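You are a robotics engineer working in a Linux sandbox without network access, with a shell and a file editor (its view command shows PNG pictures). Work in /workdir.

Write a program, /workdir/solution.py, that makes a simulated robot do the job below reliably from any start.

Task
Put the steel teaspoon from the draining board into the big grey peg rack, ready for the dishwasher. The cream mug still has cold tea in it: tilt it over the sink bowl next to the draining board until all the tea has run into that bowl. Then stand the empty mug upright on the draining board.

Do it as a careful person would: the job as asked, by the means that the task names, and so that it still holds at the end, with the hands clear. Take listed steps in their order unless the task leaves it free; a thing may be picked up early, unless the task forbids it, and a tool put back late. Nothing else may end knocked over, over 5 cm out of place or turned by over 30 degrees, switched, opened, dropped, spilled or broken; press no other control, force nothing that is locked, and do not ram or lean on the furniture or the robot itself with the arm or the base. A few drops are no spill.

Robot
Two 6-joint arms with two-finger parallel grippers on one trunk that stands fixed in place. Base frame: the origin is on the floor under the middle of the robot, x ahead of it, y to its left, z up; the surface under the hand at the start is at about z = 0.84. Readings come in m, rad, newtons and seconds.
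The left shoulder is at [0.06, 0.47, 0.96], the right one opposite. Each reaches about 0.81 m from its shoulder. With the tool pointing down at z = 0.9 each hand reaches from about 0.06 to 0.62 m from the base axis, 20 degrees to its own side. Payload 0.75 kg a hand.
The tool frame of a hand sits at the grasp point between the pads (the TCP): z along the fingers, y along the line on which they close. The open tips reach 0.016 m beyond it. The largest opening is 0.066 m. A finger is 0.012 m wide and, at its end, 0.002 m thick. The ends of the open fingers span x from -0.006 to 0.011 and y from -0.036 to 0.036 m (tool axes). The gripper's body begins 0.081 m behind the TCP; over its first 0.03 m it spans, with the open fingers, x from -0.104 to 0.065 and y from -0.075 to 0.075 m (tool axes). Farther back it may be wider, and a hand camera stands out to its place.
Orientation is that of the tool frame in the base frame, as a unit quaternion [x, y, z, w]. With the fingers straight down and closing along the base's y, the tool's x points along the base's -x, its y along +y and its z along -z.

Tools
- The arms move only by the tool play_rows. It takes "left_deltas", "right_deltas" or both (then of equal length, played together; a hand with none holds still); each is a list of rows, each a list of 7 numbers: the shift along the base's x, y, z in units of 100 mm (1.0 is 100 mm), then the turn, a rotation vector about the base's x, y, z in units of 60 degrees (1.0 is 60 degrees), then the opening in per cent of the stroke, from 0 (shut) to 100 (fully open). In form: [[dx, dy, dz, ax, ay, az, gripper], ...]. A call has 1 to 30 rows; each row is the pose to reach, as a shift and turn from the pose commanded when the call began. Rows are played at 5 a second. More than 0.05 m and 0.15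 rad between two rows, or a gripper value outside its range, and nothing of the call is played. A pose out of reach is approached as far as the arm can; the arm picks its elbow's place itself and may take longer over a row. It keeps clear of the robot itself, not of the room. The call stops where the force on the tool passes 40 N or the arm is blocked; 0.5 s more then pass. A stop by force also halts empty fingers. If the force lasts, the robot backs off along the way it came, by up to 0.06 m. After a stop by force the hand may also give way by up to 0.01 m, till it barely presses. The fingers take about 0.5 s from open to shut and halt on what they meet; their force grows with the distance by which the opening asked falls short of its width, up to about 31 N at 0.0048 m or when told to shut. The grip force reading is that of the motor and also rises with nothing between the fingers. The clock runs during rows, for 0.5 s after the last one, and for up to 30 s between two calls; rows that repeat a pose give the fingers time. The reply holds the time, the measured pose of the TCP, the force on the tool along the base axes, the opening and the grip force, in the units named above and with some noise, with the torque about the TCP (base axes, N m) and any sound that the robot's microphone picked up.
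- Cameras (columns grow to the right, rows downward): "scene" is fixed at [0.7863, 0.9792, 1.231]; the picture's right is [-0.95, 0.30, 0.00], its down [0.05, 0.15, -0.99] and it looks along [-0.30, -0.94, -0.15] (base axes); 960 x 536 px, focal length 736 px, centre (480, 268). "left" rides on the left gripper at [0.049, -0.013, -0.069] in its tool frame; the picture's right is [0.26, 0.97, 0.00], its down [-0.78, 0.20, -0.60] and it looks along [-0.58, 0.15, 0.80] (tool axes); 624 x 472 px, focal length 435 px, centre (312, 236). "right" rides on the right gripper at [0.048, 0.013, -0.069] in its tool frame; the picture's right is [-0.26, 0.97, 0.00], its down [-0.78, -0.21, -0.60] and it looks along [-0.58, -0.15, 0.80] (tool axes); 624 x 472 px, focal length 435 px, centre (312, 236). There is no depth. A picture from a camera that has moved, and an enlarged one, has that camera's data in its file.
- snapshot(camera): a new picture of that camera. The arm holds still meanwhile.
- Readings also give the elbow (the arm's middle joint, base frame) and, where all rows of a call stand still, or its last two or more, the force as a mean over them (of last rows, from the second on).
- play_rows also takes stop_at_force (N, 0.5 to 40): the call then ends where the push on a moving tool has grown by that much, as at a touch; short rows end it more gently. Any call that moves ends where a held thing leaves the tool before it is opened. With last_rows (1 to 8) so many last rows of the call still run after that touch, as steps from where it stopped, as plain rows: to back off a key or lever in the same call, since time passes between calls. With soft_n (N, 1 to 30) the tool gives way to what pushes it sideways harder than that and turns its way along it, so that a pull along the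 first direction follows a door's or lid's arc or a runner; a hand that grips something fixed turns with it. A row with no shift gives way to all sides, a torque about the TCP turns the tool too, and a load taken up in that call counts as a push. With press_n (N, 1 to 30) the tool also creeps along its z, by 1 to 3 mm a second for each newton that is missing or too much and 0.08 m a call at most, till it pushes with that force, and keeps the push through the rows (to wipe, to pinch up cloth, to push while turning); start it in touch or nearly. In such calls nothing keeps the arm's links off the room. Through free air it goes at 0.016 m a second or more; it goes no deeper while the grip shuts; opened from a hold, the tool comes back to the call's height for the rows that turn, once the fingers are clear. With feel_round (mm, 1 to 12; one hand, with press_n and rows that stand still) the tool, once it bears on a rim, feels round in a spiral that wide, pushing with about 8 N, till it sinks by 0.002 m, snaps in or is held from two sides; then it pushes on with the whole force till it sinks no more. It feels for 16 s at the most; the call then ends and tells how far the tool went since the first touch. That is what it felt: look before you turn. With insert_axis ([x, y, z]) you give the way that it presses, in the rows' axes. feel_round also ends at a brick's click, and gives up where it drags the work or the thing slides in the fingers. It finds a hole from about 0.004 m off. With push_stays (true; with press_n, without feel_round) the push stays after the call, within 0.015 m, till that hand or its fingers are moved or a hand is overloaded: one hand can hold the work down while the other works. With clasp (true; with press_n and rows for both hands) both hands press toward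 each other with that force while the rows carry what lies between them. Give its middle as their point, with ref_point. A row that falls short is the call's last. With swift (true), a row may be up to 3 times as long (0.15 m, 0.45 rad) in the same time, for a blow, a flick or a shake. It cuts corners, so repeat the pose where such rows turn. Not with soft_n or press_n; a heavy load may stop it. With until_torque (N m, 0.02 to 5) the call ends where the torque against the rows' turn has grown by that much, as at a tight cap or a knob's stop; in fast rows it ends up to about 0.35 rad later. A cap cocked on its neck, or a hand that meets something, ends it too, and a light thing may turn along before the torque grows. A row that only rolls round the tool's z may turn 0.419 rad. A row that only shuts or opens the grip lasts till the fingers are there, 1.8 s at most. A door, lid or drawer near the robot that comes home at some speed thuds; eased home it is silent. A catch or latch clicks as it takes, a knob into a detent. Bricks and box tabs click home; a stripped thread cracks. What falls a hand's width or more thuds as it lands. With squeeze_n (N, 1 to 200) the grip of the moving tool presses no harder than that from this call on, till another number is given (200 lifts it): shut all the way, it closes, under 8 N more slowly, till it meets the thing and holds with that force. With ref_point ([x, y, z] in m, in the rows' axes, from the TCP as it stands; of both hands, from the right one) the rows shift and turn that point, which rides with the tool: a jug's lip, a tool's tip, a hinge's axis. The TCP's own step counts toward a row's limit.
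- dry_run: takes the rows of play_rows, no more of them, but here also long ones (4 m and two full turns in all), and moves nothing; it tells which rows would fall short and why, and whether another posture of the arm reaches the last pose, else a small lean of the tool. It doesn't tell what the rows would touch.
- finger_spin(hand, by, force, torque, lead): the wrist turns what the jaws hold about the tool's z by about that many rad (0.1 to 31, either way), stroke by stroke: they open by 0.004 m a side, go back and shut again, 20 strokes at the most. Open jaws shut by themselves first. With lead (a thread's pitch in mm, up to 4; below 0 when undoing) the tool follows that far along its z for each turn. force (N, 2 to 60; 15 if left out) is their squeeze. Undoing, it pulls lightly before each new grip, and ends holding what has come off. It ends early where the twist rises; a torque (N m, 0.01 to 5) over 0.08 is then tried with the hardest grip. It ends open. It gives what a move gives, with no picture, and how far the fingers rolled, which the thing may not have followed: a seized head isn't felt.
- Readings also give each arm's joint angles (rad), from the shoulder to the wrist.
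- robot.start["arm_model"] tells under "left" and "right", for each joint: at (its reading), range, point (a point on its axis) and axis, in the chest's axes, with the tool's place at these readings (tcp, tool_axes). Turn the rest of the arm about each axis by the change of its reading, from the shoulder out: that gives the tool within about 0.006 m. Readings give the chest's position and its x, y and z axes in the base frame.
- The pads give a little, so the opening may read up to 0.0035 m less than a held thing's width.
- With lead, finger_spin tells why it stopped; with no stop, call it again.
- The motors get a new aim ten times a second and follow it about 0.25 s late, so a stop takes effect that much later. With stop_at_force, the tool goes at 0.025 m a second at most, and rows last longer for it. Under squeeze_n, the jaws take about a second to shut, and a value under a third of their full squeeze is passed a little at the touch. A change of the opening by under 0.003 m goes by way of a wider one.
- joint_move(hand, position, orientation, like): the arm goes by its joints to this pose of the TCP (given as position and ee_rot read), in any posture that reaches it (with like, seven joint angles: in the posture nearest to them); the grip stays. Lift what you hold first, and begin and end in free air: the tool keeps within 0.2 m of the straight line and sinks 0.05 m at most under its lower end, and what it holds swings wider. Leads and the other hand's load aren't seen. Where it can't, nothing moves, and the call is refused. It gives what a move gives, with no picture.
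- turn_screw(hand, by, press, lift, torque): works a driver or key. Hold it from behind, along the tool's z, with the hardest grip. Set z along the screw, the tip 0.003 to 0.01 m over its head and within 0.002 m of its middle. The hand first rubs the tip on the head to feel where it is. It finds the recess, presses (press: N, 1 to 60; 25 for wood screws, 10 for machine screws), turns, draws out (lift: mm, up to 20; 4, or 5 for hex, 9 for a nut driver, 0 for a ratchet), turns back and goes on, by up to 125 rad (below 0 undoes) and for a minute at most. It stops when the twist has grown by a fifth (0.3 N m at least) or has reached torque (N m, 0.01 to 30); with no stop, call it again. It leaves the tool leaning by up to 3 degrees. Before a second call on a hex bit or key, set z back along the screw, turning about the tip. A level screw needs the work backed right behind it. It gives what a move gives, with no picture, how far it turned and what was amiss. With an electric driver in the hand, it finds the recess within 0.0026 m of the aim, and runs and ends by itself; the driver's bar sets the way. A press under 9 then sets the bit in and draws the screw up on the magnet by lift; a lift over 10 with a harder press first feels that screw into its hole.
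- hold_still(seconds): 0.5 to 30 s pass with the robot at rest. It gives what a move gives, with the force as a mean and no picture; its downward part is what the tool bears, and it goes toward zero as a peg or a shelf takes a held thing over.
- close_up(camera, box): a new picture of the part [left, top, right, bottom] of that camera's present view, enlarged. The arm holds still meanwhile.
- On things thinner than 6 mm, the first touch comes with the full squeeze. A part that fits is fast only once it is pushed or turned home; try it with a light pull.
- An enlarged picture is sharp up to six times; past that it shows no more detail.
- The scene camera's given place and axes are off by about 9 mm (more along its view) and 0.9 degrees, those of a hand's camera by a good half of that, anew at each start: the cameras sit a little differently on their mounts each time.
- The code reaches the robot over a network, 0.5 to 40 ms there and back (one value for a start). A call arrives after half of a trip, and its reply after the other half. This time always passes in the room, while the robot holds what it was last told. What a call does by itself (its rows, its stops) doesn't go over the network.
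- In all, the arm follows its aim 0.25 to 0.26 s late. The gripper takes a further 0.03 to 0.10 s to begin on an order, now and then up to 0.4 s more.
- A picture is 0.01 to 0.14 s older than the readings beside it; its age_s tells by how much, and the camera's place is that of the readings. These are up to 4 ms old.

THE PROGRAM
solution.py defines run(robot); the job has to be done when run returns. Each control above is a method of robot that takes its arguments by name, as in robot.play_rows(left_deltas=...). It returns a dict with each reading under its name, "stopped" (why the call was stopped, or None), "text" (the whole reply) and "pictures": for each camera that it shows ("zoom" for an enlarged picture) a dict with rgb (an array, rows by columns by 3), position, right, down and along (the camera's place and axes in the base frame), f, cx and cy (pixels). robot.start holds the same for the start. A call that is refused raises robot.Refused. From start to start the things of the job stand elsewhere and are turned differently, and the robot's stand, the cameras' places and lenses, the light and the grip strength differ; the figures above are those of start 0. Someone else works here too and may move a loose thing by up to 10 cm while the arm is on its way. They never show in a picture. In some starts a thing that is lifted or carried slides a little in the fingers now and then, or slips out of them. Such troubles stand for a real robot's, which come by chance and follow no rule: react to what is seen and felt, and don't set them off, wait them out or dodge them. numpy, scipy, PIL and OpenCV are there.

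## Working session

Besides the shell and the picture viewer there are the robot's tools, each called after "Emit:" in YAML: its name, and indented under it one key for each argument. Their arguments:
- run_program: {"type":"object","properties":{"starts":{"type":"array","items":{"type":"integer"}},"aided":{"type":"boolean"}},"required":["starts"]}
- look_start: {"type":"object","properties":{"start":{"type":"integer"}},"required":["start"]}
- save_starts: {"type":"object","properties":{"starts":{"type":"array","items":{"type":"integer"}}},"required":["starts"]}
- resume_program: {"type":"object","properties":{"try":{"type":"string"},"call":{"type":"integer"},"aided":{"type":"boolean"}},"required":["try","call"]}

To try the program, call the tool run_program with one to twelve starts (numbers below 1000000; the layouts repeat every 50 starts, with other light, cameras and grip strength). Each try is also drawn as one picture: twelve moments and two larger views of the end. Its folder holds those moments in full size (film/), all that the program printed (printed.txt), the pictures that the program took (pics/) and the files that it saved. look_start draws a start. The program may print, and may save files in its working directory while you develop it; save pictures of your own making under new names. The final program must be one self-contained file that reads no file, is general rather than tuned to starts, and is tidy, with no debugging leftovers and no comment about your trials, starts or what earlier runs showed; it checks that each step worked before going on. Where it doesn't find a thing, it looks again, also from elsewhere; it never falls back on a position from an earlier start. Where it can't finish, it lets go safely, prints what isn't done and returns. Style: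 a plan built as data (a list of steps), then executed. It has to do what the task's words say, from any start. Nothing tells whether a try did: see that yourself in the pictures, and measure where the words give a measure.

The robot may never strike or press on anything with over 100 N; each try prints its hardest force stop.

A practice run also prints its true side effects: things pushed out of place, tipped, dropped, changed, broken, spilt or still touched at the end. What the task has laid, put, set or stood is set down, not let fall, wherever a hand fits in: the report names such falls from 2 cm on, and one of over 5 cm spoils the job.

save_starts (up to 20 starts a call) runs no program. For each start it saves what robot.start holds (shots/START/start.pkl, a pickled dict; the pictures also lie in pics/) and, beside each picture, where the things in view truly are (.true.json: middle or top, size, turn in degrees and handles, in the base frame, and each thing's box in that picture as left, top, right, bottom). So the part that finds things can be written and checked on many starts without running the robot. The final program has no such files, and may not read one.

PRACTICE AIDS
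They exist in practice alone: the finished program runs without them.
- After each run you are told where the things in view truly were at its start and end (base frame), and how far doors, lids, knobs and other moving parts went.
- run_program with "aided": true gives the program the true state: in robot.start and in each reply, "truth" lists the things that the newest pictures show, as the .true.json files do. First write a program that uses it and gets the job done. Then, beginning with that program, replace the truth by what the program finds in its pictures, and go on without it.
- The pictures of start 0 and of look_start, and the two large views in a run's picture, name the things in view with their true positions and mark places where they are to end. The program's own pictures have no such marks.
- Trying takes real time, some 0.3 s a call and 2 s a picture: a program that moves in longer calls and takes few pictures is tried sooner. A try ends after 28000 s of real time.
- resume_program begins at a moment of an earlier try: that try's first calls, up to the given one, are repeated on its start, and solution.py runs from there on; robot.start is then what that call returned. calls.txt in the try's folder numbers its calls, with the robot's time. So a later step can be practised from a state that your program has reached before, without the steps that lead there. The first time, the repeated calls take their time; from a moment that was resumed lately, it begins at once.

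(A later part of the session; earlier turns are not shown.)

```bash
cd /workdir; ls; ls src dev runs; cat src/a_geometry.py
```

```text
dev
pics
runs
shots
solution.py
src
start0
dev:
base.py
cal.pkl
cam.py
common.py
f_004_start0.png
f_004_start1.png
f_004_start19.png
f_004_start9.png
kin.py
lay.py
load.py
m1.png
m2.png
mont.py
poses.pkl
rackfit.py
t1.py
t10.py
t11.py
t12.py
t2.py
t3.py
t4.py
t5.py
t6.py
t7.py
t8.py
t9.py
x1.py
x2.py
x3.py

runs:
003_start0
004_start0
004_start1
004_start19
004_start9
005_start0
006_start0

src:
a_geometry.py
b_pictures.py
c_rack.py
"""Rack the teaspoon, pour the tea into the sink and stand the mug on the draining board.

The right hand does the job. Its motor readings are a few degrees off, so it first calibrates
itself on the lattice of the peg rack. Everything else is then measured by fitting shapes to
the hand camera's pictures. Poses are 4 x 4 matrices in the calibrated base frame (m, rad).
"""
import copy
import itertools
from collections import namedtuple

import cv2
import numpy as np
from scipy.optimize import least_squares
from scipy.spatial.transform import Rotation

BOARD_Z = 0.84
UP = np.array([0.0, 0.0, 1.0])
rad = np.radians


class Trouble(Exception):
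    """A step did not work out."""


# ---------------------------------------------------------------- geometry

def pose(position=(0, 0, 0), rotation=np.eye(3)):
    T = np.eye(4)
    T[:3, :3], T[:3, 3] = rotation, position
    return T


def shift(x=0.0, y=0.0, z=0.0):
    return pose((x, y, z))


def turn(axis, angle):
    """Rotation about the x, y or z axis."""
    i, j = {"x": (1, 2), "y": (2, 0), "z": (0, 1)}[axis]
    T = np.eye(4)
    T[i, i] = T[j, j] = np.cos(angle)
    T[j, i], T[i, j] = np.sin(angle), -np.sin(angle)
    return T


def twist(six):
    """Pose from a rotation vector followed by a shift."""
    return pose(six[3:], Rotation.from_rotvec(six[:3]).as_matrix())


def difference(A, B):
    """Rotation vector and shift that lead from B to A, in base axes."""
    return np.r_[Rotation.from_matrix(A[:3, :3] @ B[:3, :3].T).as_rotvec(), A[:3, 3] - B[:3, 3]]


def nudged(T, six):
    """T turned about its own origin and shifted, both in base axes."""
    return pose(T[:3, 3] + six[3:], Rotation.from_rotvec(six[:3]).as_matrix() @ T[:3, :3])


def apply(T, points):
    return np.asarray(points, float) @ T[:3, :3].T + T[:3, 3]


inv = np.linalg.inv
DOWN = turn("y", np.pi)


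def flat(x, y, yaw=0.0, z=0.0):
    return shift(x, y, z) @ turn("z", yaw)


def yaw_of(T):
    return np.arctan2(T[1, 0], T[0, 0])


def tool_pose(position, heading=0.0, lean=0.0, roll=0.0):
    """Fingers down, then leaned toward the heading and rolled about their own axis."""
    return shift(*position) @ turn("z", heading) @ turn("y", -lean) @ DOWN @ turn("z", roll)


def line(A, B, step=0.02, angle=0.08):
    """Poses from A (left out) straight to B."""
    d = difference(B, A)
    n = int(np.ceil(max(np.linalg.norm(d[3:]) / step, np.linalg.norm(d[:3]) / angle, 1)))
    return [nudged(A, d * k / n) for k in range(1, n + 1)]


def unit(v):
    return v / np.maximum(np.linalg.norm(v, axis=-1, keepdims=True), 1e-9)


class Kinematics:
    """Closed-form model of one arm: waist, shoulder, elbow and a three-axis wrist."""

    def __init__(self, start, side):
        model = start["arm_model"][side]
        joints = [k for k, axis in enumerate(model["axis"]) if any(axis)]
        at, points = np.array(model["at"])[joints], np.array(model["point"])[joints]
        self.limits = np.array(model["range"])[joints]
        self.shoulder = points[1] + start["chest position"]
        upper, fore = points[2] - points[1], points[4] - points[2]
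        self.upper, self.fore = np.linalg.norm(upper), np.linalg.norm(fore)
        self.hand = np.linalg.norm(model["tcp"] - points[4])
        slope = [np.arctan2(np.hypot(*v[:2]), v[2]) for v in (upper, fore)]
        self.zero = np.array([0, slope[0] - at[1], slope[1] - slope[0] - at[2], 0, 0, 0])

    def frames(self, q):
        """Poses of the elbow, the wrist and the tool."""
        q = q + self.zero
        elbow = shift(*self.shoulder) @ turn("z", q[0]) @ turn("y", q[1]) @ shift(z=self.upper)
        wrist = elbow @ turn("y", q[2]) @ shift(z=self.fore)
        tool = wrist @ turn("z", q[3]) @ turn("y", q[4]) @ turn("z", q[5]) @ shift(z=self.hand)
        return elbow, wrist, tool

    def forward(self, q):
        return self.frames(q)[2]

    def inverse(self, T):
        """Joint angles; the elbow is straight where T is too far away."""
        w = T[:3, 3] - self.hand * T[:3, 2] - self.shoulder
        bend = np.arccos(np.clip((w @ w - self.upper ** 2 - self.fore ** 2)
                                 / (2 * self.upper * self.fore), -1, 1))
        waist = np.arctan2(w[1], w[0])
        slope = (np.arctan2(np.hypot(*w[:2]), w[2])
                 - np.arctan2(self.fore * np.sin(bend), self.upper + self.fore * np.cos(bend)))
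        M = (turn("z", waist) @ turn("y", slope + bend)).T @ T
        return np.array([waist, slope, bend, np.arctan2(M[1, 2], M[0, 2]),
                         np.arccos(np.clip(M[2, 2], -1, 1)),
                         np.arctan2(M[2, 1], -M[2, 0])]) - self.zero

    def slack(self, q):
        """How far the nearest joint is from its end or from a singular posture (rad)."""
        return min((q - self.limits[:, 0]).min(), (self.limits[:, 1] - q).min(),
                   q[2] + self.zero[2] - 0.15, q[4] - 0.2)
```

```bash
cd /workdir; cat src/b_pictures.py; cat src/c_rack.py
```

```text
# ---------------------------------------------------------------- pictures

# Sections of a finger: (z along the tool, half width along x, inner face, outer face).
FINGER = np.array([(0.016, 0.006, 0.000, 0.002), (-0.013, 0.0165, 0.002, 0.0155),
                   (-0.029, 0.022, 0.004, 0.023), (-0.048, 0.028, 0.005, 0.026),
                   (-0.075, 0.020, 0.007, 0.026)])


def finger_corners(gap, side, sections=FINGER):
    return np.array([(sx * half, side * (gap / 2 + face), z) for z, half, *faces in sections
                     for face in faces for sx in (-1, 1)])


def sample(image, uv):
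    """The image at sub-pixel places; uv may have any shape."""
    at = uv.reshape(-1, 2).astype(np.float32)
    count = len(at)
    at = np.resize(at if count else np.zeros((1, 2), np.float32), (count // 1024 + 1, 1024, 2))
    values = cv2.remap(image, at, None, cv2.INTER_LINEAR, borderMode=cv2.BORDER_REPLICATE)
    return values.reshape(-1, *image.shape[2:])[:count].reshape(uv.shape[:-1] + image.shape[2:])


def gradient(image, blur=0.8):
    image = cv2.GaussianBlur(image, (0, 0), blur)
    return np.dstack([cv2.Sobel(image, -1, 1, 0), cv2.Sobel(image, -1, 0, 1)]) / 8


class View:
    """A picture with its pinhole camera."""

    def __init__(self, picture):
        self.rgb = np.ascontiguousarray(picture["rgb"], np.uint8)
        self.grey = cv2.cvtColor(self.rgb, cv2.COLOR_RGB2GRAY).astype(np.float32)
        axes = np.array([picture[k] for k in ("right", "down", "along")], float).T
        self.T = self.given = pose(picture["position"], Rotation.from_matrix(axes).as_matrix())
        self.f, self.centre = picture["f"], np.array([picture["cx"], picture["cy"]]) - 0.5
        self.free = np.zeros(self.grey.shape, np.uint8)
        self.free[4:-4, 4:-4] = 1

    @property
    def eye(self):
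        return self.T[:3, 3]

    def at(self, T):
        moved = copy.copy(self)
        moved.T = T
        return moved

    def project(self, points):
        local = (np.asarray(points, float) - self.eye) @ self.T[:3, :3]
        return local[..., :2] / np.maximum(local[..., 2:], 1e-3) * self.f + self.centre

    def rays(self, uv):
        """Directions of pixels in the camera's own axes."""
        return np.concatenate([(uv - self.centre) / self.f, np.ones_like(uv[..., :1])], -1)

    def on_plane(self, uv, z):
        d = self.rays(np.asarray(uv, float)) @ self.T[:3, :3].T
        return self.eye + d * (z - self.eye[2]) / np.minimum(d[..., 2:], -1e-3)

    def shows(self, uv):
        return sample(self.free, uv) > 0

    def hull(self, points):
        """Mask of the convex body with these corners."""
        mask = np.zeros_like(self.free)
        uv = np.clip(self.project(points), -2e4, 2e4).astype(np.int32)
        return cv2.fillConvexPoly(mask, cv2.convexHull(uv), 1)

    def hide_fingers(self, tool, gap):
        hidden = sum(self.hull(apply(tool, finger_corners(gap, side, FINGER[:4])))
                     for side in (-1, 1))
        self.free = self.free * (cv2.dilate(hidden, np.ones((15, 15))) == 0)

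    def normals(self, points, tangents):
        """Pixels of an outline and the directions to its left."""
        uv = self.project(points)
        along = unit(self.project(points + 1e-3 * tangents) - uv)
        return uv, along[..., ::-1] * (1, -1)


def find_edges(image, uv, normals, reach):
    """The steepest rise along each normal within reach (pixels): its place and its height."""
    steps = np.arange(-reach - 1, reach + 1.01, 0.5)
    along = normals[:, ::-1] * (1, -1)
    profile = np.mean([sample(image, (uv + k * along)[:, None] + steps[:, None] * normals[:, None])
                       for k in (-1, 0, 1)], axis=0)
    rise, steps = profile[:, 2:] - profile[:, :-2], steps[1:-1]
    best = (rise * np.exp(-0.5 * (steps / reach) ** 2))[:, 1:-1].argmax(1) + 1
    a, b, c = (rise[np.arange(len(uv)), best + k] for k in (-1, 0, 1))
    offset = steps[best] + np.clip(0.25 * (a - c) / np.minimum(a - 2 * b + c, -1e-6), -0.5, 0.5)
    return uv + offset[:, None] * normals, np.where((b >= a) & (b >= c), b, 0)


def squared_up(view):
    """The view, turned so that the most straight edges run along the base axes."""
    found = cv2.createLineSegmentDetector().detect(view.grey.astype(np.uint8))[0]
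    ends = np.zeros((0, 2, 2)) if found is None else found.reshape(-1, 2, 2).astype(float)
    length = np.linalg.norm(ends[:, 1] - ends[:, 0], axis=1)
    longest = np.argsort(-length)[:min(500, (length > 14).sum())]
    if len(longest) < 30:
        return view
    ends, length = ends[longest], length[longest]
    first, middle = view.rays(ends[:, 0]), view.rays(ends.mean(1))
    planes = unit(np.cross(first, middle)) @ view.T[:3, :3].T
    tilts, yaws = rad(np.arange(-9, 9.1, 1.5)), rad(np.arange(-45, 45, 1.5))
    turns = Rotation.from_euler("xyz", list(itertools.product(tilts, tilts, yaws)))
    votes = np.concatenate([
        np.exp(-(np.abs(planes @ chunk.transpose(0, 2, 1)).min(-1) / rad(1.2)) ** 2) @ length
        for chunk in np.array_split(turns.as_matrix(), 20)])
    vector = turns[int(votes.argmax())].as_rotvec()

    def misses(vector):
        lines = np.cross(middle[:, None], nudged(view.T, np.r_[vector, 0, 0, 0])[:3, :3])
        return view.f * np.einsum("nkj,nj->nk", lines, first) / np.hypot(*lines[..., :2].T).T

    for tolerance in rad([2, 1.2, 0.8]):
        miss = np.abs(misses(vector))
        rows = np.flatnonzero(miss.min(1) < tolerance * length / 2 + 0.3)
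        axes = miss[rows].argmin(1)
        vector = least_squares(lambda v: misses(v)[rows, axes], vector, loss="cauchy",
                               f_scale=0.3).x
    return view.at(nudged(view.T, np.r_[vector, 0, 0, 0]))


# ---------------------------------------------------------------- the peg rack

RACK_HALF, RIM_OUTER, RIM_INNER = 0.25, 0.247, 0.2387
RACK_FLOOR, PEG_TOP, RIM_TOP = BOARD_Z + 0.012, BOARD_Z + 0.082, BOARD_Z + 0.101
BAR_PITCH, BAR_WIDTH, PEG_PITCH, LAST_PEG = 0.025, 0.005, 0.05, 0.2


def rack_outline():
    """Edges of the bright tops of the floor's bars and of the rim, in the rack's frame."""
    spots = (np.arange(-9, 9)[:, None] + (0.35, 0.65)).ravel() * BAR_PITCH
    rim = np.arange(-0.215, 0.216, 0.005)
    rows = [(bar * BAR_PITCH + side * BAR_WIDTH / 2, y, RACK_FLOOR, -side)
            for bar in range(-8, 9) for side in (-1, 1) for y in spots]
    rows += [(side * edge, y, RIM_TOP, side * inward)
             for edge, inward in ((RIM_OUTER, -1), (RIM_INNER, 1)) for side in (-1, 1) for y in rim]
    rows = np.array(rows)
    points, tangents = rows[:, :3], np.cross(rows[:, 3:] * (1, 0, 0), UP)
    quarter = turn("z", np.pi / 2)
    return np.r_[points, apply(quarter, points)], np.r_[tangents, apply(quarter, tangents)]


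RACK_POINTS, RACK_TANGENTS = rack_outline()
ON_RIM = RACK_POINTS[:, 2] > PEG_TOP


def peg_distance(xy):
    nearest = np.clip(np.round(xy / PEG_PITCH) * PEG_PITCH, -LAST_PEG, LAST_PEG)
    return np.linalg.norm(xy - nearest, axis=-1)


def rack_in_sight(view):
    """Which points of the rack's outline a view (in the rack's frame) shows."""
    seen = view.shows(view.project(RACK_POINTS))
    floor = np.flatnonzero(seen & ~ON_RIM)
    foot = RACK_POINTS[floor, :2]
    slope = (view.eye[:2] - foot) / (view.eye[2] - RACK_FLOOR)
    heights = np.linspace(0, PEG_TOP - RACK_FLOOR, 16)[:, None, None]
    seen[floor] = ((np.abs(foot + slope * (RIM_TOP - RACK_FLOOR)).max(1) < RIM_INNER - 0.004)
                   & (peg_distance(foot + slope * heights).min(0) > 0.0065))
    return seen


def rack_support(view, slopes, seen, shifts=np.zeros((1, 3))):
    """How well the picture bears out each seen point, for each shift of the camera."""
    uv, normals = view.normals(RACK_POINTS[seen] - shifts[:, None], RACK_TANGENTS[seen])
    return np.tanh((sample(slopes, uv) * normals).sum(-1) / 6)


def lock_on_lattice(view, slopes):
    """Shift a view until the floor's bars fit, no matter which bar is which."""
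    seen = rack_in_sight(view) & ~ON_RIM
    steps = np.arange(-BAR_PITCH / 2, BAR_PITCH / 2, 0.001)
    options = []
    for rise in np.arange(-0.024, 0.025, 0.002):
        total, best = 0, rise * UP
        for axis in (0, 1):
            shifts = rise * UP + np.outer(steps, np.eye(3)[axis])
            bars = seen & (np.abs(RACK_TANGENTS[:, axis]) < 0.5)
            score = rack_support(view, slopes, bars, shifts).sum(1)
            total, best[axis] = total + score.max(), steps[score.argmax()]
        options.append((total, best))
    return view.at(shift(*max(options, key=lambda option: option[0])[1]) @ view.T)


def refine_on_rack(view):
    """The view fitted to the rack's edges, and the share of them that fit."""
    share = 0.0
    for reach in (4, 3, 2, 1.5):
        seen = rack_in_sight(view)
        if seen.sum() < 150:
            return view, 0.0
        points = RACK_POINTS[seen]
        uv, normals = view.normals(points, RACK_TANGENTS[seen])
        edges, rise = find_edges(view.grey, uv, normals, reach)

        def misses(six):
            moved = view.at(nudged(view.T, six))
            return ((moved.project(points) - edges) * normals).sum(1) * (rise > 4)

        fit = least_squares(misses, np.zeros(6), loss="cauchy", f_scale=0.2 * reach)
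        view = view.at(nudged(view.T, fit.x))
        share = np.mean((np.abs(fit.fun) < 0.7) & (rise > 4))
    return view, share


def sight_rack(view, rack=None):
    """The camera's pose in the rack's frame, or None; rack is its pose where that is known."""
    slopes = gradient(view.grey)
    if rack is not None:
        local = lock_on_lattice(squared_up(view.at(inv(rack) @ view.T)), slopes)
        local, share = refine_on_rack(local)
        return local.T if share > 0.6 else None
    local = squared_up(view)
    ahead = local.on_plane(local.centre, RACK_FLOOR)
    local = lock_on_lattice(local.at(shift(-ahead[0] - 0.05, -ahead[1]) @ local.T), slopes)

    def score(option):
        seen = rack_in_sight(option)
        return (rack_support(option, slopes, seen)[0] - 0.2) @ np.where(ON_RIM[seen], 3, 1)

    bars = np.arange(-11, 12) * BAR_PITCH
    local = max((local.at(shift(x, y) @ local.T) for x in bars for y in bars), key=score)
    local, share = refine_on_rack(local)
    seen = rack_in_sight(local) & ON_RIM
    borne_out = np.abs(RACK_TANGENTS[seen][rack_support(local, slopes, seen)[0] > 0.4]).sum(0)
    return local.T if share > 0.6 and borne_out[:2].min() > 25 else None
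```

```bash
cd /workdir; cat dev/load.py dev/t12.py dev/mont.py; cat solution.py | head -150
```

```text
import glob, pickle, sys, json, time
exec(''.join(open(f).read() for f in sorted(glob.glob('/workdir/src/[a-y]_*.py'))))
sys.path.insert(0,'/workdir/dev'); from mont import mont; from lay import things
np.set_printoptions(suppress=True, linewidth=200)
def views(run, cam='right'):
    D=pickle.load(open(f'/workdir/runs/{run}/log.pkl','rb')); last=D['start']; out=[]
    for l in [D['start']]+D['log']:
        if 'right_position' in l: last=l
        if cam in l.get('pictures',{}):
            out.append(mkview(l,last,cam))
    return D['start'],out
def mkview(l,last,cam='right'):
    c=View(l['pictures'][cam]); c.q=np.array(last['right_joint angles'])[[0,1,3,4,5,6]]
    c.tool=pose(last['right_position'],Rotation.from_quat(last['right_ee_rot']).as_matrix()); c.tag=l.get('tag','start'); c.truth=l.get('truth'); c.gap=last['right_finger_gap']; c.reading=last
    return c
exec(open('dev/load.py').read())
def calib(kin, S, free_z=False):
    def misses(x):
        dq=np.r_[0,x[:5]]; rack=flat(*x[11:14])
        out=[difference(kin.forward(q+dq)@inv(kin.forward(q))@G@twist(x[5:11]), rack@L)/np.repeat([rad(0.12),0.001],3) for q,G,L in S]
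        return np.r_[np.ravel(out), x[:11]/np.r_[rad([1,1,4,3,5]),rad([.4]*3),[0.004]*3]]
    R0=S[0][1]@inv(S[0][2])
    r=least_squares(misses,np.r_[np.zeros(11),R0[:2,3],yaw_of(R0)]); return r.x, r
DATA={}
for run in ('004_start0','004_start1','004_start9','004_start19','006_start0'):
    st,V=views(run); kin=Kinematics(st,'right'); S=[]; s=int(run.split('start')[1]); rack=flat(*things(s)['grey peg rack']['top'][:2]); x=np.zeros(14); x[11:13]=rack[:2,3]; keep=[]
    for v in V:
        D=kin.forward(v.q+np.r_[0,x[:5]])@inv(kin.forward(v.q)); v.T=D@v.given@twist(x[5:11]); v.hide_fingers(D@v.tool,v.gap)
        L=sight_rack(v,flat(*x[11:14]))
        if L is not None and np.linalg.norm((flat(*x[11:14])@L)[:3,3]-v.eye)<0.016: S.append((v.q,v.given,L)); keep.append(v.tag); x,r=calib(kin,S)
    print(run,keep,np.degrees(x[:8]).round(2),(x[8:11]*1000).round(1),x[11:].round(4),np.sqrt((r.fun[:len(S)*6].reshape(-1,6)**2).mean(0)).round(2))
    DATA[run]=(S,keep,x,inv(V[0].tool)@V[0].given@twist(x[5:11]))
pickle.dump(DATA,open('dev/cal.pkl','wb'))
# fingertip corners from the silhouettes
for run,(S,keep,x,M) in DATA.items():
    st,V=views(run); m=np.percentile([v.grey for v in V],80,axis=0)
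    cs,_=cv2.findContours(cv2.morphologyEx((m<75).astype(np.uint8),cv2.MORPH_OPEN,np.ones((3,3))),cv2.RETR_EXTERNAL,cv2.CHAIN_APPROX_NONE)
    M=np.mean([inv(v.tool)@v.given for v in V],axis=0)@twist(x[5:11]); v=V[0].at(M); out=[]
    for c in sorted([c for c in cs if cv2.contourArea(c)>8000],key=lambda c:c[:,0,0].mean()):
        p=cv2.approxPolyDP(c,2.5,True)[:,0].astype(float); p=p[(p[:,0]>20)&(p[:,0]<600)&(p[:,1]<270)]; p=p[np.argsort(p[:,1])]
        d=v.rays(p)@M[:3,:3].T; P=M[:3,3]+d*((0.016-M[2,3])/d[:,2:]); out.append((P[:,:2]*1000).round(1).tolist())
    print(run,M[:3,3].round(4),out)
import sys, cv2, numpy as np
def mont(files, out, cols=3, w=640):
    ims=[]
    for f in files:
        im=cv2.imread(f) if isinstance(f,str) else f
        h=int(im.shape[0]*w/im.shape[1])
        im=cv2.resize(im,(w,h),interpolation=cv2.INTER_AREA)
        if isinstance(f,str): cv2.putText(im,f[-34:],(4,14),cv2.FONT_HERSHEY_SIMPLEX,0.45,(0,255,255),1)
        ims.append(im)
    H=max(i.shape[0] for i in ims)
    ims=[np.pad(i,((0,H-i.shape[0]),(0,0),(0,0))) for i in ims]
    while len(ims)%cols: ims.append(np.zeros_like(ims[0]))
    cv2.imwrite(out,np.vstack([np.hstack(ims[i:i+cols]) for i in range(0,len(ims),cols)]))
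if __name__=='__main__':
    mont(sys.argv[4:],sys.argv[1],int(sys.argv[2]),int(sys.argv[3]))
import pickle, time
import numpy as np
import cv2
from scipy.spatial.transform import Rotation as Rot

def tool_rot(heading, tilt, roll=0.0):
    """tool pointing down, leaned forward by tilt toward heading (deg)."""
    down = np.array([[-1., 0, 0], [0, 1, 0], [0, 0, -1]])
    return Rot.from_euler('z', heading, degrees=True).as_matrix() @ Rot.from_euler('y', -tilt, degrees=True).as_matrix() @ down @ Rot.from_euler('z', roll, degrees=True).as_matrix()

class Arm:
    def __init__(s, robot, side='right', log=None):
        s.r, s.side = robot, side
        s.last = robot.start
        s.p = np.array(robot.start[side + '_position'], float)
        s.R = Rot.from_quat(robot.start[side + '_ee_rot']).as_matrix()
        s.grip = 100.
        s.log = log if log is not None else []
    def meas(s):
        return np.array(s.last[s.side + '_position']), Rot.from_quat(s.last[s.side + '_ee_rot']).as_matrix()
    def rec(s, tag, rep):
        s.last = rep
        s.log.append(dict(tag=tag, cmd_p=s.p.copy(), cmd_R=s.R.copy(), side=s.side, **rep))
        return rep
    def play(s, poses, grip=None, tag='', **kw):
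        if grip is not None: s.grip = grip
        for i in range(0, len(poses), 30):
            ch = poses[i:i + 30]
            rows = [[*((p - s.p) * 10), *(Rot.from_matrix(R @ s.R.T).as_rotvec() / (np.pi / 3)), s.grip] for p, R in ch]
            rep = s.r.play_rows(**{s.side + '_deltas': [[float(x) for x in r] for r in rows]}, **kw)
            s.p, s.R = np.array(ch[-1][0], float), ch[-1][1]
            s.rec(tag, rep)
            if rep['stopped']:
                print('STOP', tag, rep['stopped'])
                s.p, s.R = s.meas()
                break
        return rep
    def move(s, p, R=None, grip=None, step=0.03, turn=0.12, hold=1, tag='', **kw):
        p = np.array(p, float); R = s.R if R is None else R
        rv = Rot.from_matrix(R @ s.R.T).as_rotvec()
        n = int(max(1, np.ceil(np.linalg.norm(p - s.p) / step), np.ceil(np.linalg.norm(rv) / turn)))
        poses = [(s.p + (p - s.p) * k / n, Rot.from_rotvec(rv * k / n).as_matrix() @ s.R) for k in range(1, n + 1)]
        return s.play(poses + [poses[-1]] * hold, grip, tag, **kw)
    def snap(s, cam=None, tag=''):
        return s.rec(tag, s.r.snapshot(camera=cam or s.side))
    def zoom(s, cam, box, tag=''):
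        return s.rec(tag, s.r.close_up(camera=cam, box=box))
    def save(s, name='log.pkl'):
        pickle.dump(dict(start=s.r.start, log=s.log), open(name, 'wb'))

def brief(a):
    p, R = a.meas(); L = a.last; sd = a.side
    print(a.log[-1]['tag'], 't', L['time'], 'p', p.round(4), 'dp', ((p - a.p) * 1000).round(1), 'dR', np.degrees(Rot.from_matrix(R @ a.R.T).as_rotvec()).round(1), 'F', L[sd + '_contact_force'], 'T', L[sd + '_wrist_torque'], 'gap', L[sd + '_finger_gap'], L[sd + '_grip_force'], 'pics', list(L.get('pictures', {})))

def jmove(a, kin, p, R, **kw):
    q0, q1 = kin.ik(a.p, a.R)[0], kin.ik(np.array(p, float), R)[0]
    for n in range(1, 200):
        poses = [kin.fk(q0 + (q1 - q0) * k / n)[:2] for k in range(1, n)] + [(np.array(p, float), R)]
        prev = [(a.p, a.R)] + poses
        if all(np.linalg.norm(u[0] - v[0]) < 0.035 and Rot.from_matrix(u[1] @ v[1].T).magnitude() < 0.13 for u, v in zip(prev, poses)): break
    return a.play(poses + [poses[-1]] * 2, **kw)

def feasible(kin, p, R):
    q, spare = kin.ik(np.array(p, float), R)
    return spare > 0.006 and np.all(q > kin.lim[:, 0] + 0.05) and np.all(q < kin.lim[:, 1] - 0.05)
class Kin:
    """Closed-form kinematics of one arm, from the robot's own arm model."""
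    def __init__(self, start, side):
        m = start['arm_model'][side]
        origin, axes = np.array(start['chest position']), np.array(start['chest axes']).T
        keep = [0, 1, 3, 4, 5, 6]
        self.at = np.array(m['at'])[keep]
        self.lim = np.array(m['range'])[keep]
        self.pts = (np.array(m['point'])[keep]) @ axes.T + origin
        ax = np.array(m['axis'])[keep] @ axes.T
        self.axes = ax / np.linalg.norm(ax, axis=1, keepdims=True)
        self.tcp = axes @ np.array(m['tcp']) + origin
        self.R0 = Rot.from_matrix(axes @ np.array(m['tool_axes']).T).as_matrix()
        self.S, elbow, wrist = self.pts[1], self.pts[2], self.pts[4]
        self.L1, self.L2 = np.linalg.norm(elbow - self.S), np.linalg.norm(wrist - elbow)
        self.L3 = np.linalg.norm(self.tcp - wrist)
        lean = lambda v: np.arctan2(np.hypot(v[0], v[1]), v[2])
        self.o1 = lean(elbow - self.S) - self.at[1]
        self.o2 = lean(wrist - elbow) - lean(elbow - self.S) - self.at[2]
    def fk(self, q):
        R, t = np.eye(3), np.zeros(3)
        pts, axes = [], []
        for k in range(6):
            pts.append(R @ self.pts[k] + t); axes.append(R @ self.axes[k])
            Rk = Rot.from_rotvec(self.axes[k] * (q[k] - self.at[k])).as_matrix()
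            t = t + R @ (self.pts[k] - Rk @ self.pts[k]); R = R @ Rk
        return R @ self.tcp + t, R @ self.R0, np.array(pts), np.array(axes)
    def ik(self, p, R):
        """joints (waist, shoulder, elbow, roll, pitch, roll) and the reach to spare"""
        w = p - self.L3 * R[:, 2] - self.S
        d = np.linalg.norm(w); spare = self.L1 + self.L2 - d
        q0 = np.arctan2(w[1], w[0])
        bend = np.arccos(np.clip((d * d - self.L1 ** 2 - self.L2 ** 2) / (2 * self.L1 * self.L2), -1, 1))
        a1 = np.arctan2(np.hypot(w[0], w[1]), w[2]) - np.arctan2(self.L2 * np.sin(bend), self.L1 + self.L2 * np.cos(bend))
        F = Rot.from_euler('ZY', [q0, a1 + bend - np.pi / 2]).as_matrix()
        M = F.T @ R @ np.array([[0, 0, -1.], [0, 1, 0], [1, 0, 0]])
        q4 = np.arccos(np.clip(M[0, 0], -1, 1))
        q3 = np.arctan2(M[1, 0], -M[2, 0]); q5 = np.arctan2(M[0, 1], M[0, 2])
        return np.array([q0, a1 - self.o1, bend - self.o2, q3, q4, q5]), spare
class Cam:
    def __init__(self, pic):
        self.rgb = np.asarray(pic['rgb'])
        self.pos = np.array(pic['position'], float)
        self.R = Rot.from_matrix(np.array([pic['right'], pic['down'], pic['along']], float).T).as_matrix()
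        self.f, self.c = float(pic['f']), np.array([pic['cx'], pic['cy']], float) - 0.5
    def local(self, uv):
        uv = np.asarray(uv, float)
        return np.concatenate([(uv - self.c) / self.f, np.ones(uv.shape[:-1] + (1,))], -1)
    def rays(self, uv): return self.local(uv) @ self.R.T
    def project(self, P):
        q = (np.asarray(P, float) - self.pos) @ self.R
        return q[..., :2] / np.maximum(q[..., 2:], 1e-3) * self.f + self.c
    def on_plane(self, uv, z):
        d = self.rays(uv)
        return self.pos + d * ((z - self.pos[2]) / np.minimum(d[..., 2:], -1e-3))
    def plan(self, z, x0, x1, y0, y1, res=0.001, img=None):
        """top view: rows along x, cols along y"""
        X, Y = np.meshgrid(np.arange(x0, x1, res), np.arange(y0, y1, res), indexing='ij')
        uv = self.project(np.stack([X, Y, np.full_like(X, z)], -1)).astype(np.float32)
        return cv2.remap(self.rgb if img is None else img, uv[..., 0], uv[..., 1], cv2.INTER_CUBIC)

def segments(cam, minlen=14):
    g = cv2.cvtColor(cam.rgb, cv2.COLOR_RGB2GRAY)
    s = cv2.createLineSegmentDetector(cv2.LSD_REFINE_STD).detect(g)[0].reshape(-1, 2, 2).astype(float)
    L = np.linalg.norm(s[:, 1] - s[:, 0], axis=1)
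    return s[L > minlen], L[L > minlen]

def seg_err(cam, s, R):
    """endpoint distance (px) of each segment from the line through its middle and each vanishing point"""
    a, m = cam.local(s[:, 0]), cam.local(s.mean(1))
    l = np.cross(m[:, None, :], R[None, :, :])
    return cam.f * np.einsum('nkj,nj->nk', l, a) / np.linalg.norm(l[..., :2], axis=-1)

def level(cam):
    from scipy.optimize import least_squares
    s, L = segments(cam)
    d = np.zeros(3)
    for tol in (6, 3, 1.5, 1.0, 0.7):
        R = Rot.from_rotvec(d).as_matrix() @ cam.R
        e = np.abs(seg_err(cam, s, R)); k = e.argmin(1); i = np.arange(len(s))
        ok = e[i, k] < np.radians(tol) * L / 2 + 0.3
        f = lambda d: np.r_[seg_err(cam, s[ok], Rot.from_rotvec(d).as_matrix() @ cam.R)[np.arange(ok.sum()), k[ok]], d * 2]
        r = least_squares(f, d, loss='cauchy', f_scale=0.3 * tol ** 0.5); d = r.x
    cov = np.linalg.inv(r.jac.T @ r.jac) * 0.25 ** 2
    return d, s, k, ok, np.sqrt(np.diag(cov))
```

```bash
cd /workdir; cat dev/lay.py; cat runs/006_start0/calls.txt | head -60; python3 -c "
import json
print(json.dumps(json.load(open('shots/0/pics/000_scene.true.json')),indent=0)[:3000])" 2>/dev/null || ls shots/0 shots/0/pics
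```

```text
import pickle, numpy as np, json, glob
def things(i):
    T={}
    for c in ('scene','right','left'):
        for t in json.load(open(f'shots/{i}/pics/000_{c}.true.json'))['things']:
            T.setdefault(t['name'],{}).update(t)
    return T
if __name__=='__main__':
  names=set()
  for i in range(40):
    s=pickle.load(open(f'shots/{i}/start.pkl','rb'))
    T=things(i); names|=set(T)
    sp,m,r,b=T['teaspoon'],T['tea-stained mug'],T['grey peg rack'],T['right sink bowl']
    h=np.array(m['handles'][0][:2]);c=np.array(m['centre'][:2]);u=np.array([np.cos(np.radians(m['yaw'])),np.sin(np.radians(m['yaw']))])
    ax=c-0.019*u
    print(i,'sink',b['centre'][:2],'rack',r['top'][:2],r['yaw'],'spoon',sp['centre'][:2],sp['yaw'],'mug',ax.round(3),m['yaw'],'gap rack %.3f'%(ax[1]-r['top'][1]-.25),'cam',s['pictures']['scene']['position'].round(2), 'L',np.round(s['left_position'],2))
  print(names)
1 3.4 s play_rows
2 3.4 s close_up
3 5.5 s play_rows
4 5.5 s close_up
5 9.8 s play_rows
6 9.8 s close_up
7 11.7 s play_rows
8 11.7 s snapshot
9 13.9 s play_rows
10 13.9 s snapshot
11 17.0 s play_rows
12 17.0 s snapshot
13 21.5 s play_rows
14 21.5 s snapshot
15 25.3 s play_rows
16 25.3 s snapshot
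17 27.2 s play_rows
18 27.2 s snapshot
19 29.7 s play_rows
20 29.7 s snapshot
21 30.6 s play_rows
22 32.3 s play_rows
23 32.3 s snapshot
24 33.7 s play_rows
25 37.2 s play_rows
26 37.2 s snapshot
27 38.3 s play_rows
28 44.2 s play_rows
29 44.2 s snapshot
30 45.5 s play_rows
31 49.9 s play_rows
32 49.9 s snapshot
33 50.9 s play_rows
34 52.6 s play_rows
35 52.6 s snapshot
36 53.5 s play_rows
37 58.0 s play_rows
38 58.0 s snapshot
39 58.9 s play_rows
40 63.5 s play_rows
41 63.5 s snapshot
42 64.4 s play_rows
43 66.5 s play_rows
44 66.5 s snapshot
{
"time_s": 0.0,
"things": [
{
"name": "teaspoon",
"centre": [
0.387,
-0.077,
0.846
],
"size": [
0.14,
0.029,
0.014
],
"yaw": 5.0,
"tilt": 1,
"foot_top_z": [
0.838,
0.854
],
"handles": [
[
0.367,
-0.079,
0.845
]
],
"box": [
477,
396,
556,
407
]
},
{
"name": "grey peg rack",
"top": [
0.624,
-0.416,
0.852
],
"size": [
0.45,
0.45
],
"yaw": -90.0
},
{
"name": "tea-stained mug",
"centre": [
0.569,
-0.076,
0.887
],
"size": [
0.116,
0.078,
0.095
],
"yaw": 75.0,
"tilt": 0,
"foot_top_z": [
0.84,
0.935
],
"handles": [
[
0.582,
-0.024,
0.895
]
],
"box": [
378,
343,
432,
418
]
},
{
"name": "right sink bowl",
"centre": [
0.604,
0.239,
0.69
],
"size": [
0.524,
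0.513,
0.296
],
"yaw": -90.0,
"tilt": 0,
"foot_top_z": [
0.542,
0.838
],
"box": [
181,
417,
705,
536
]
},
{
"name": "draining board",
"top": [
0.59,
-0.35,
0.84
],
"size": [
0.6,
0.44
],
"yaw": -90.0
},
{
"name": "grey peg rack",
"centre": [
0.624,
-0.416,
0.891
],
"size": [
0.5,
0.5,
0.102
],
"yaw": -90.0,
"tilt": 0,
"foot_top_z": [
0.84,
0.942
],
"handles": [
[
0.624,
-0.172,
0.934
],
[
0.624,
-0.66,
0.934
],
[
0.38,
-0.416,
0.934
]
],
"box": [
190,
280,
503,
413
]
}
]
}
```

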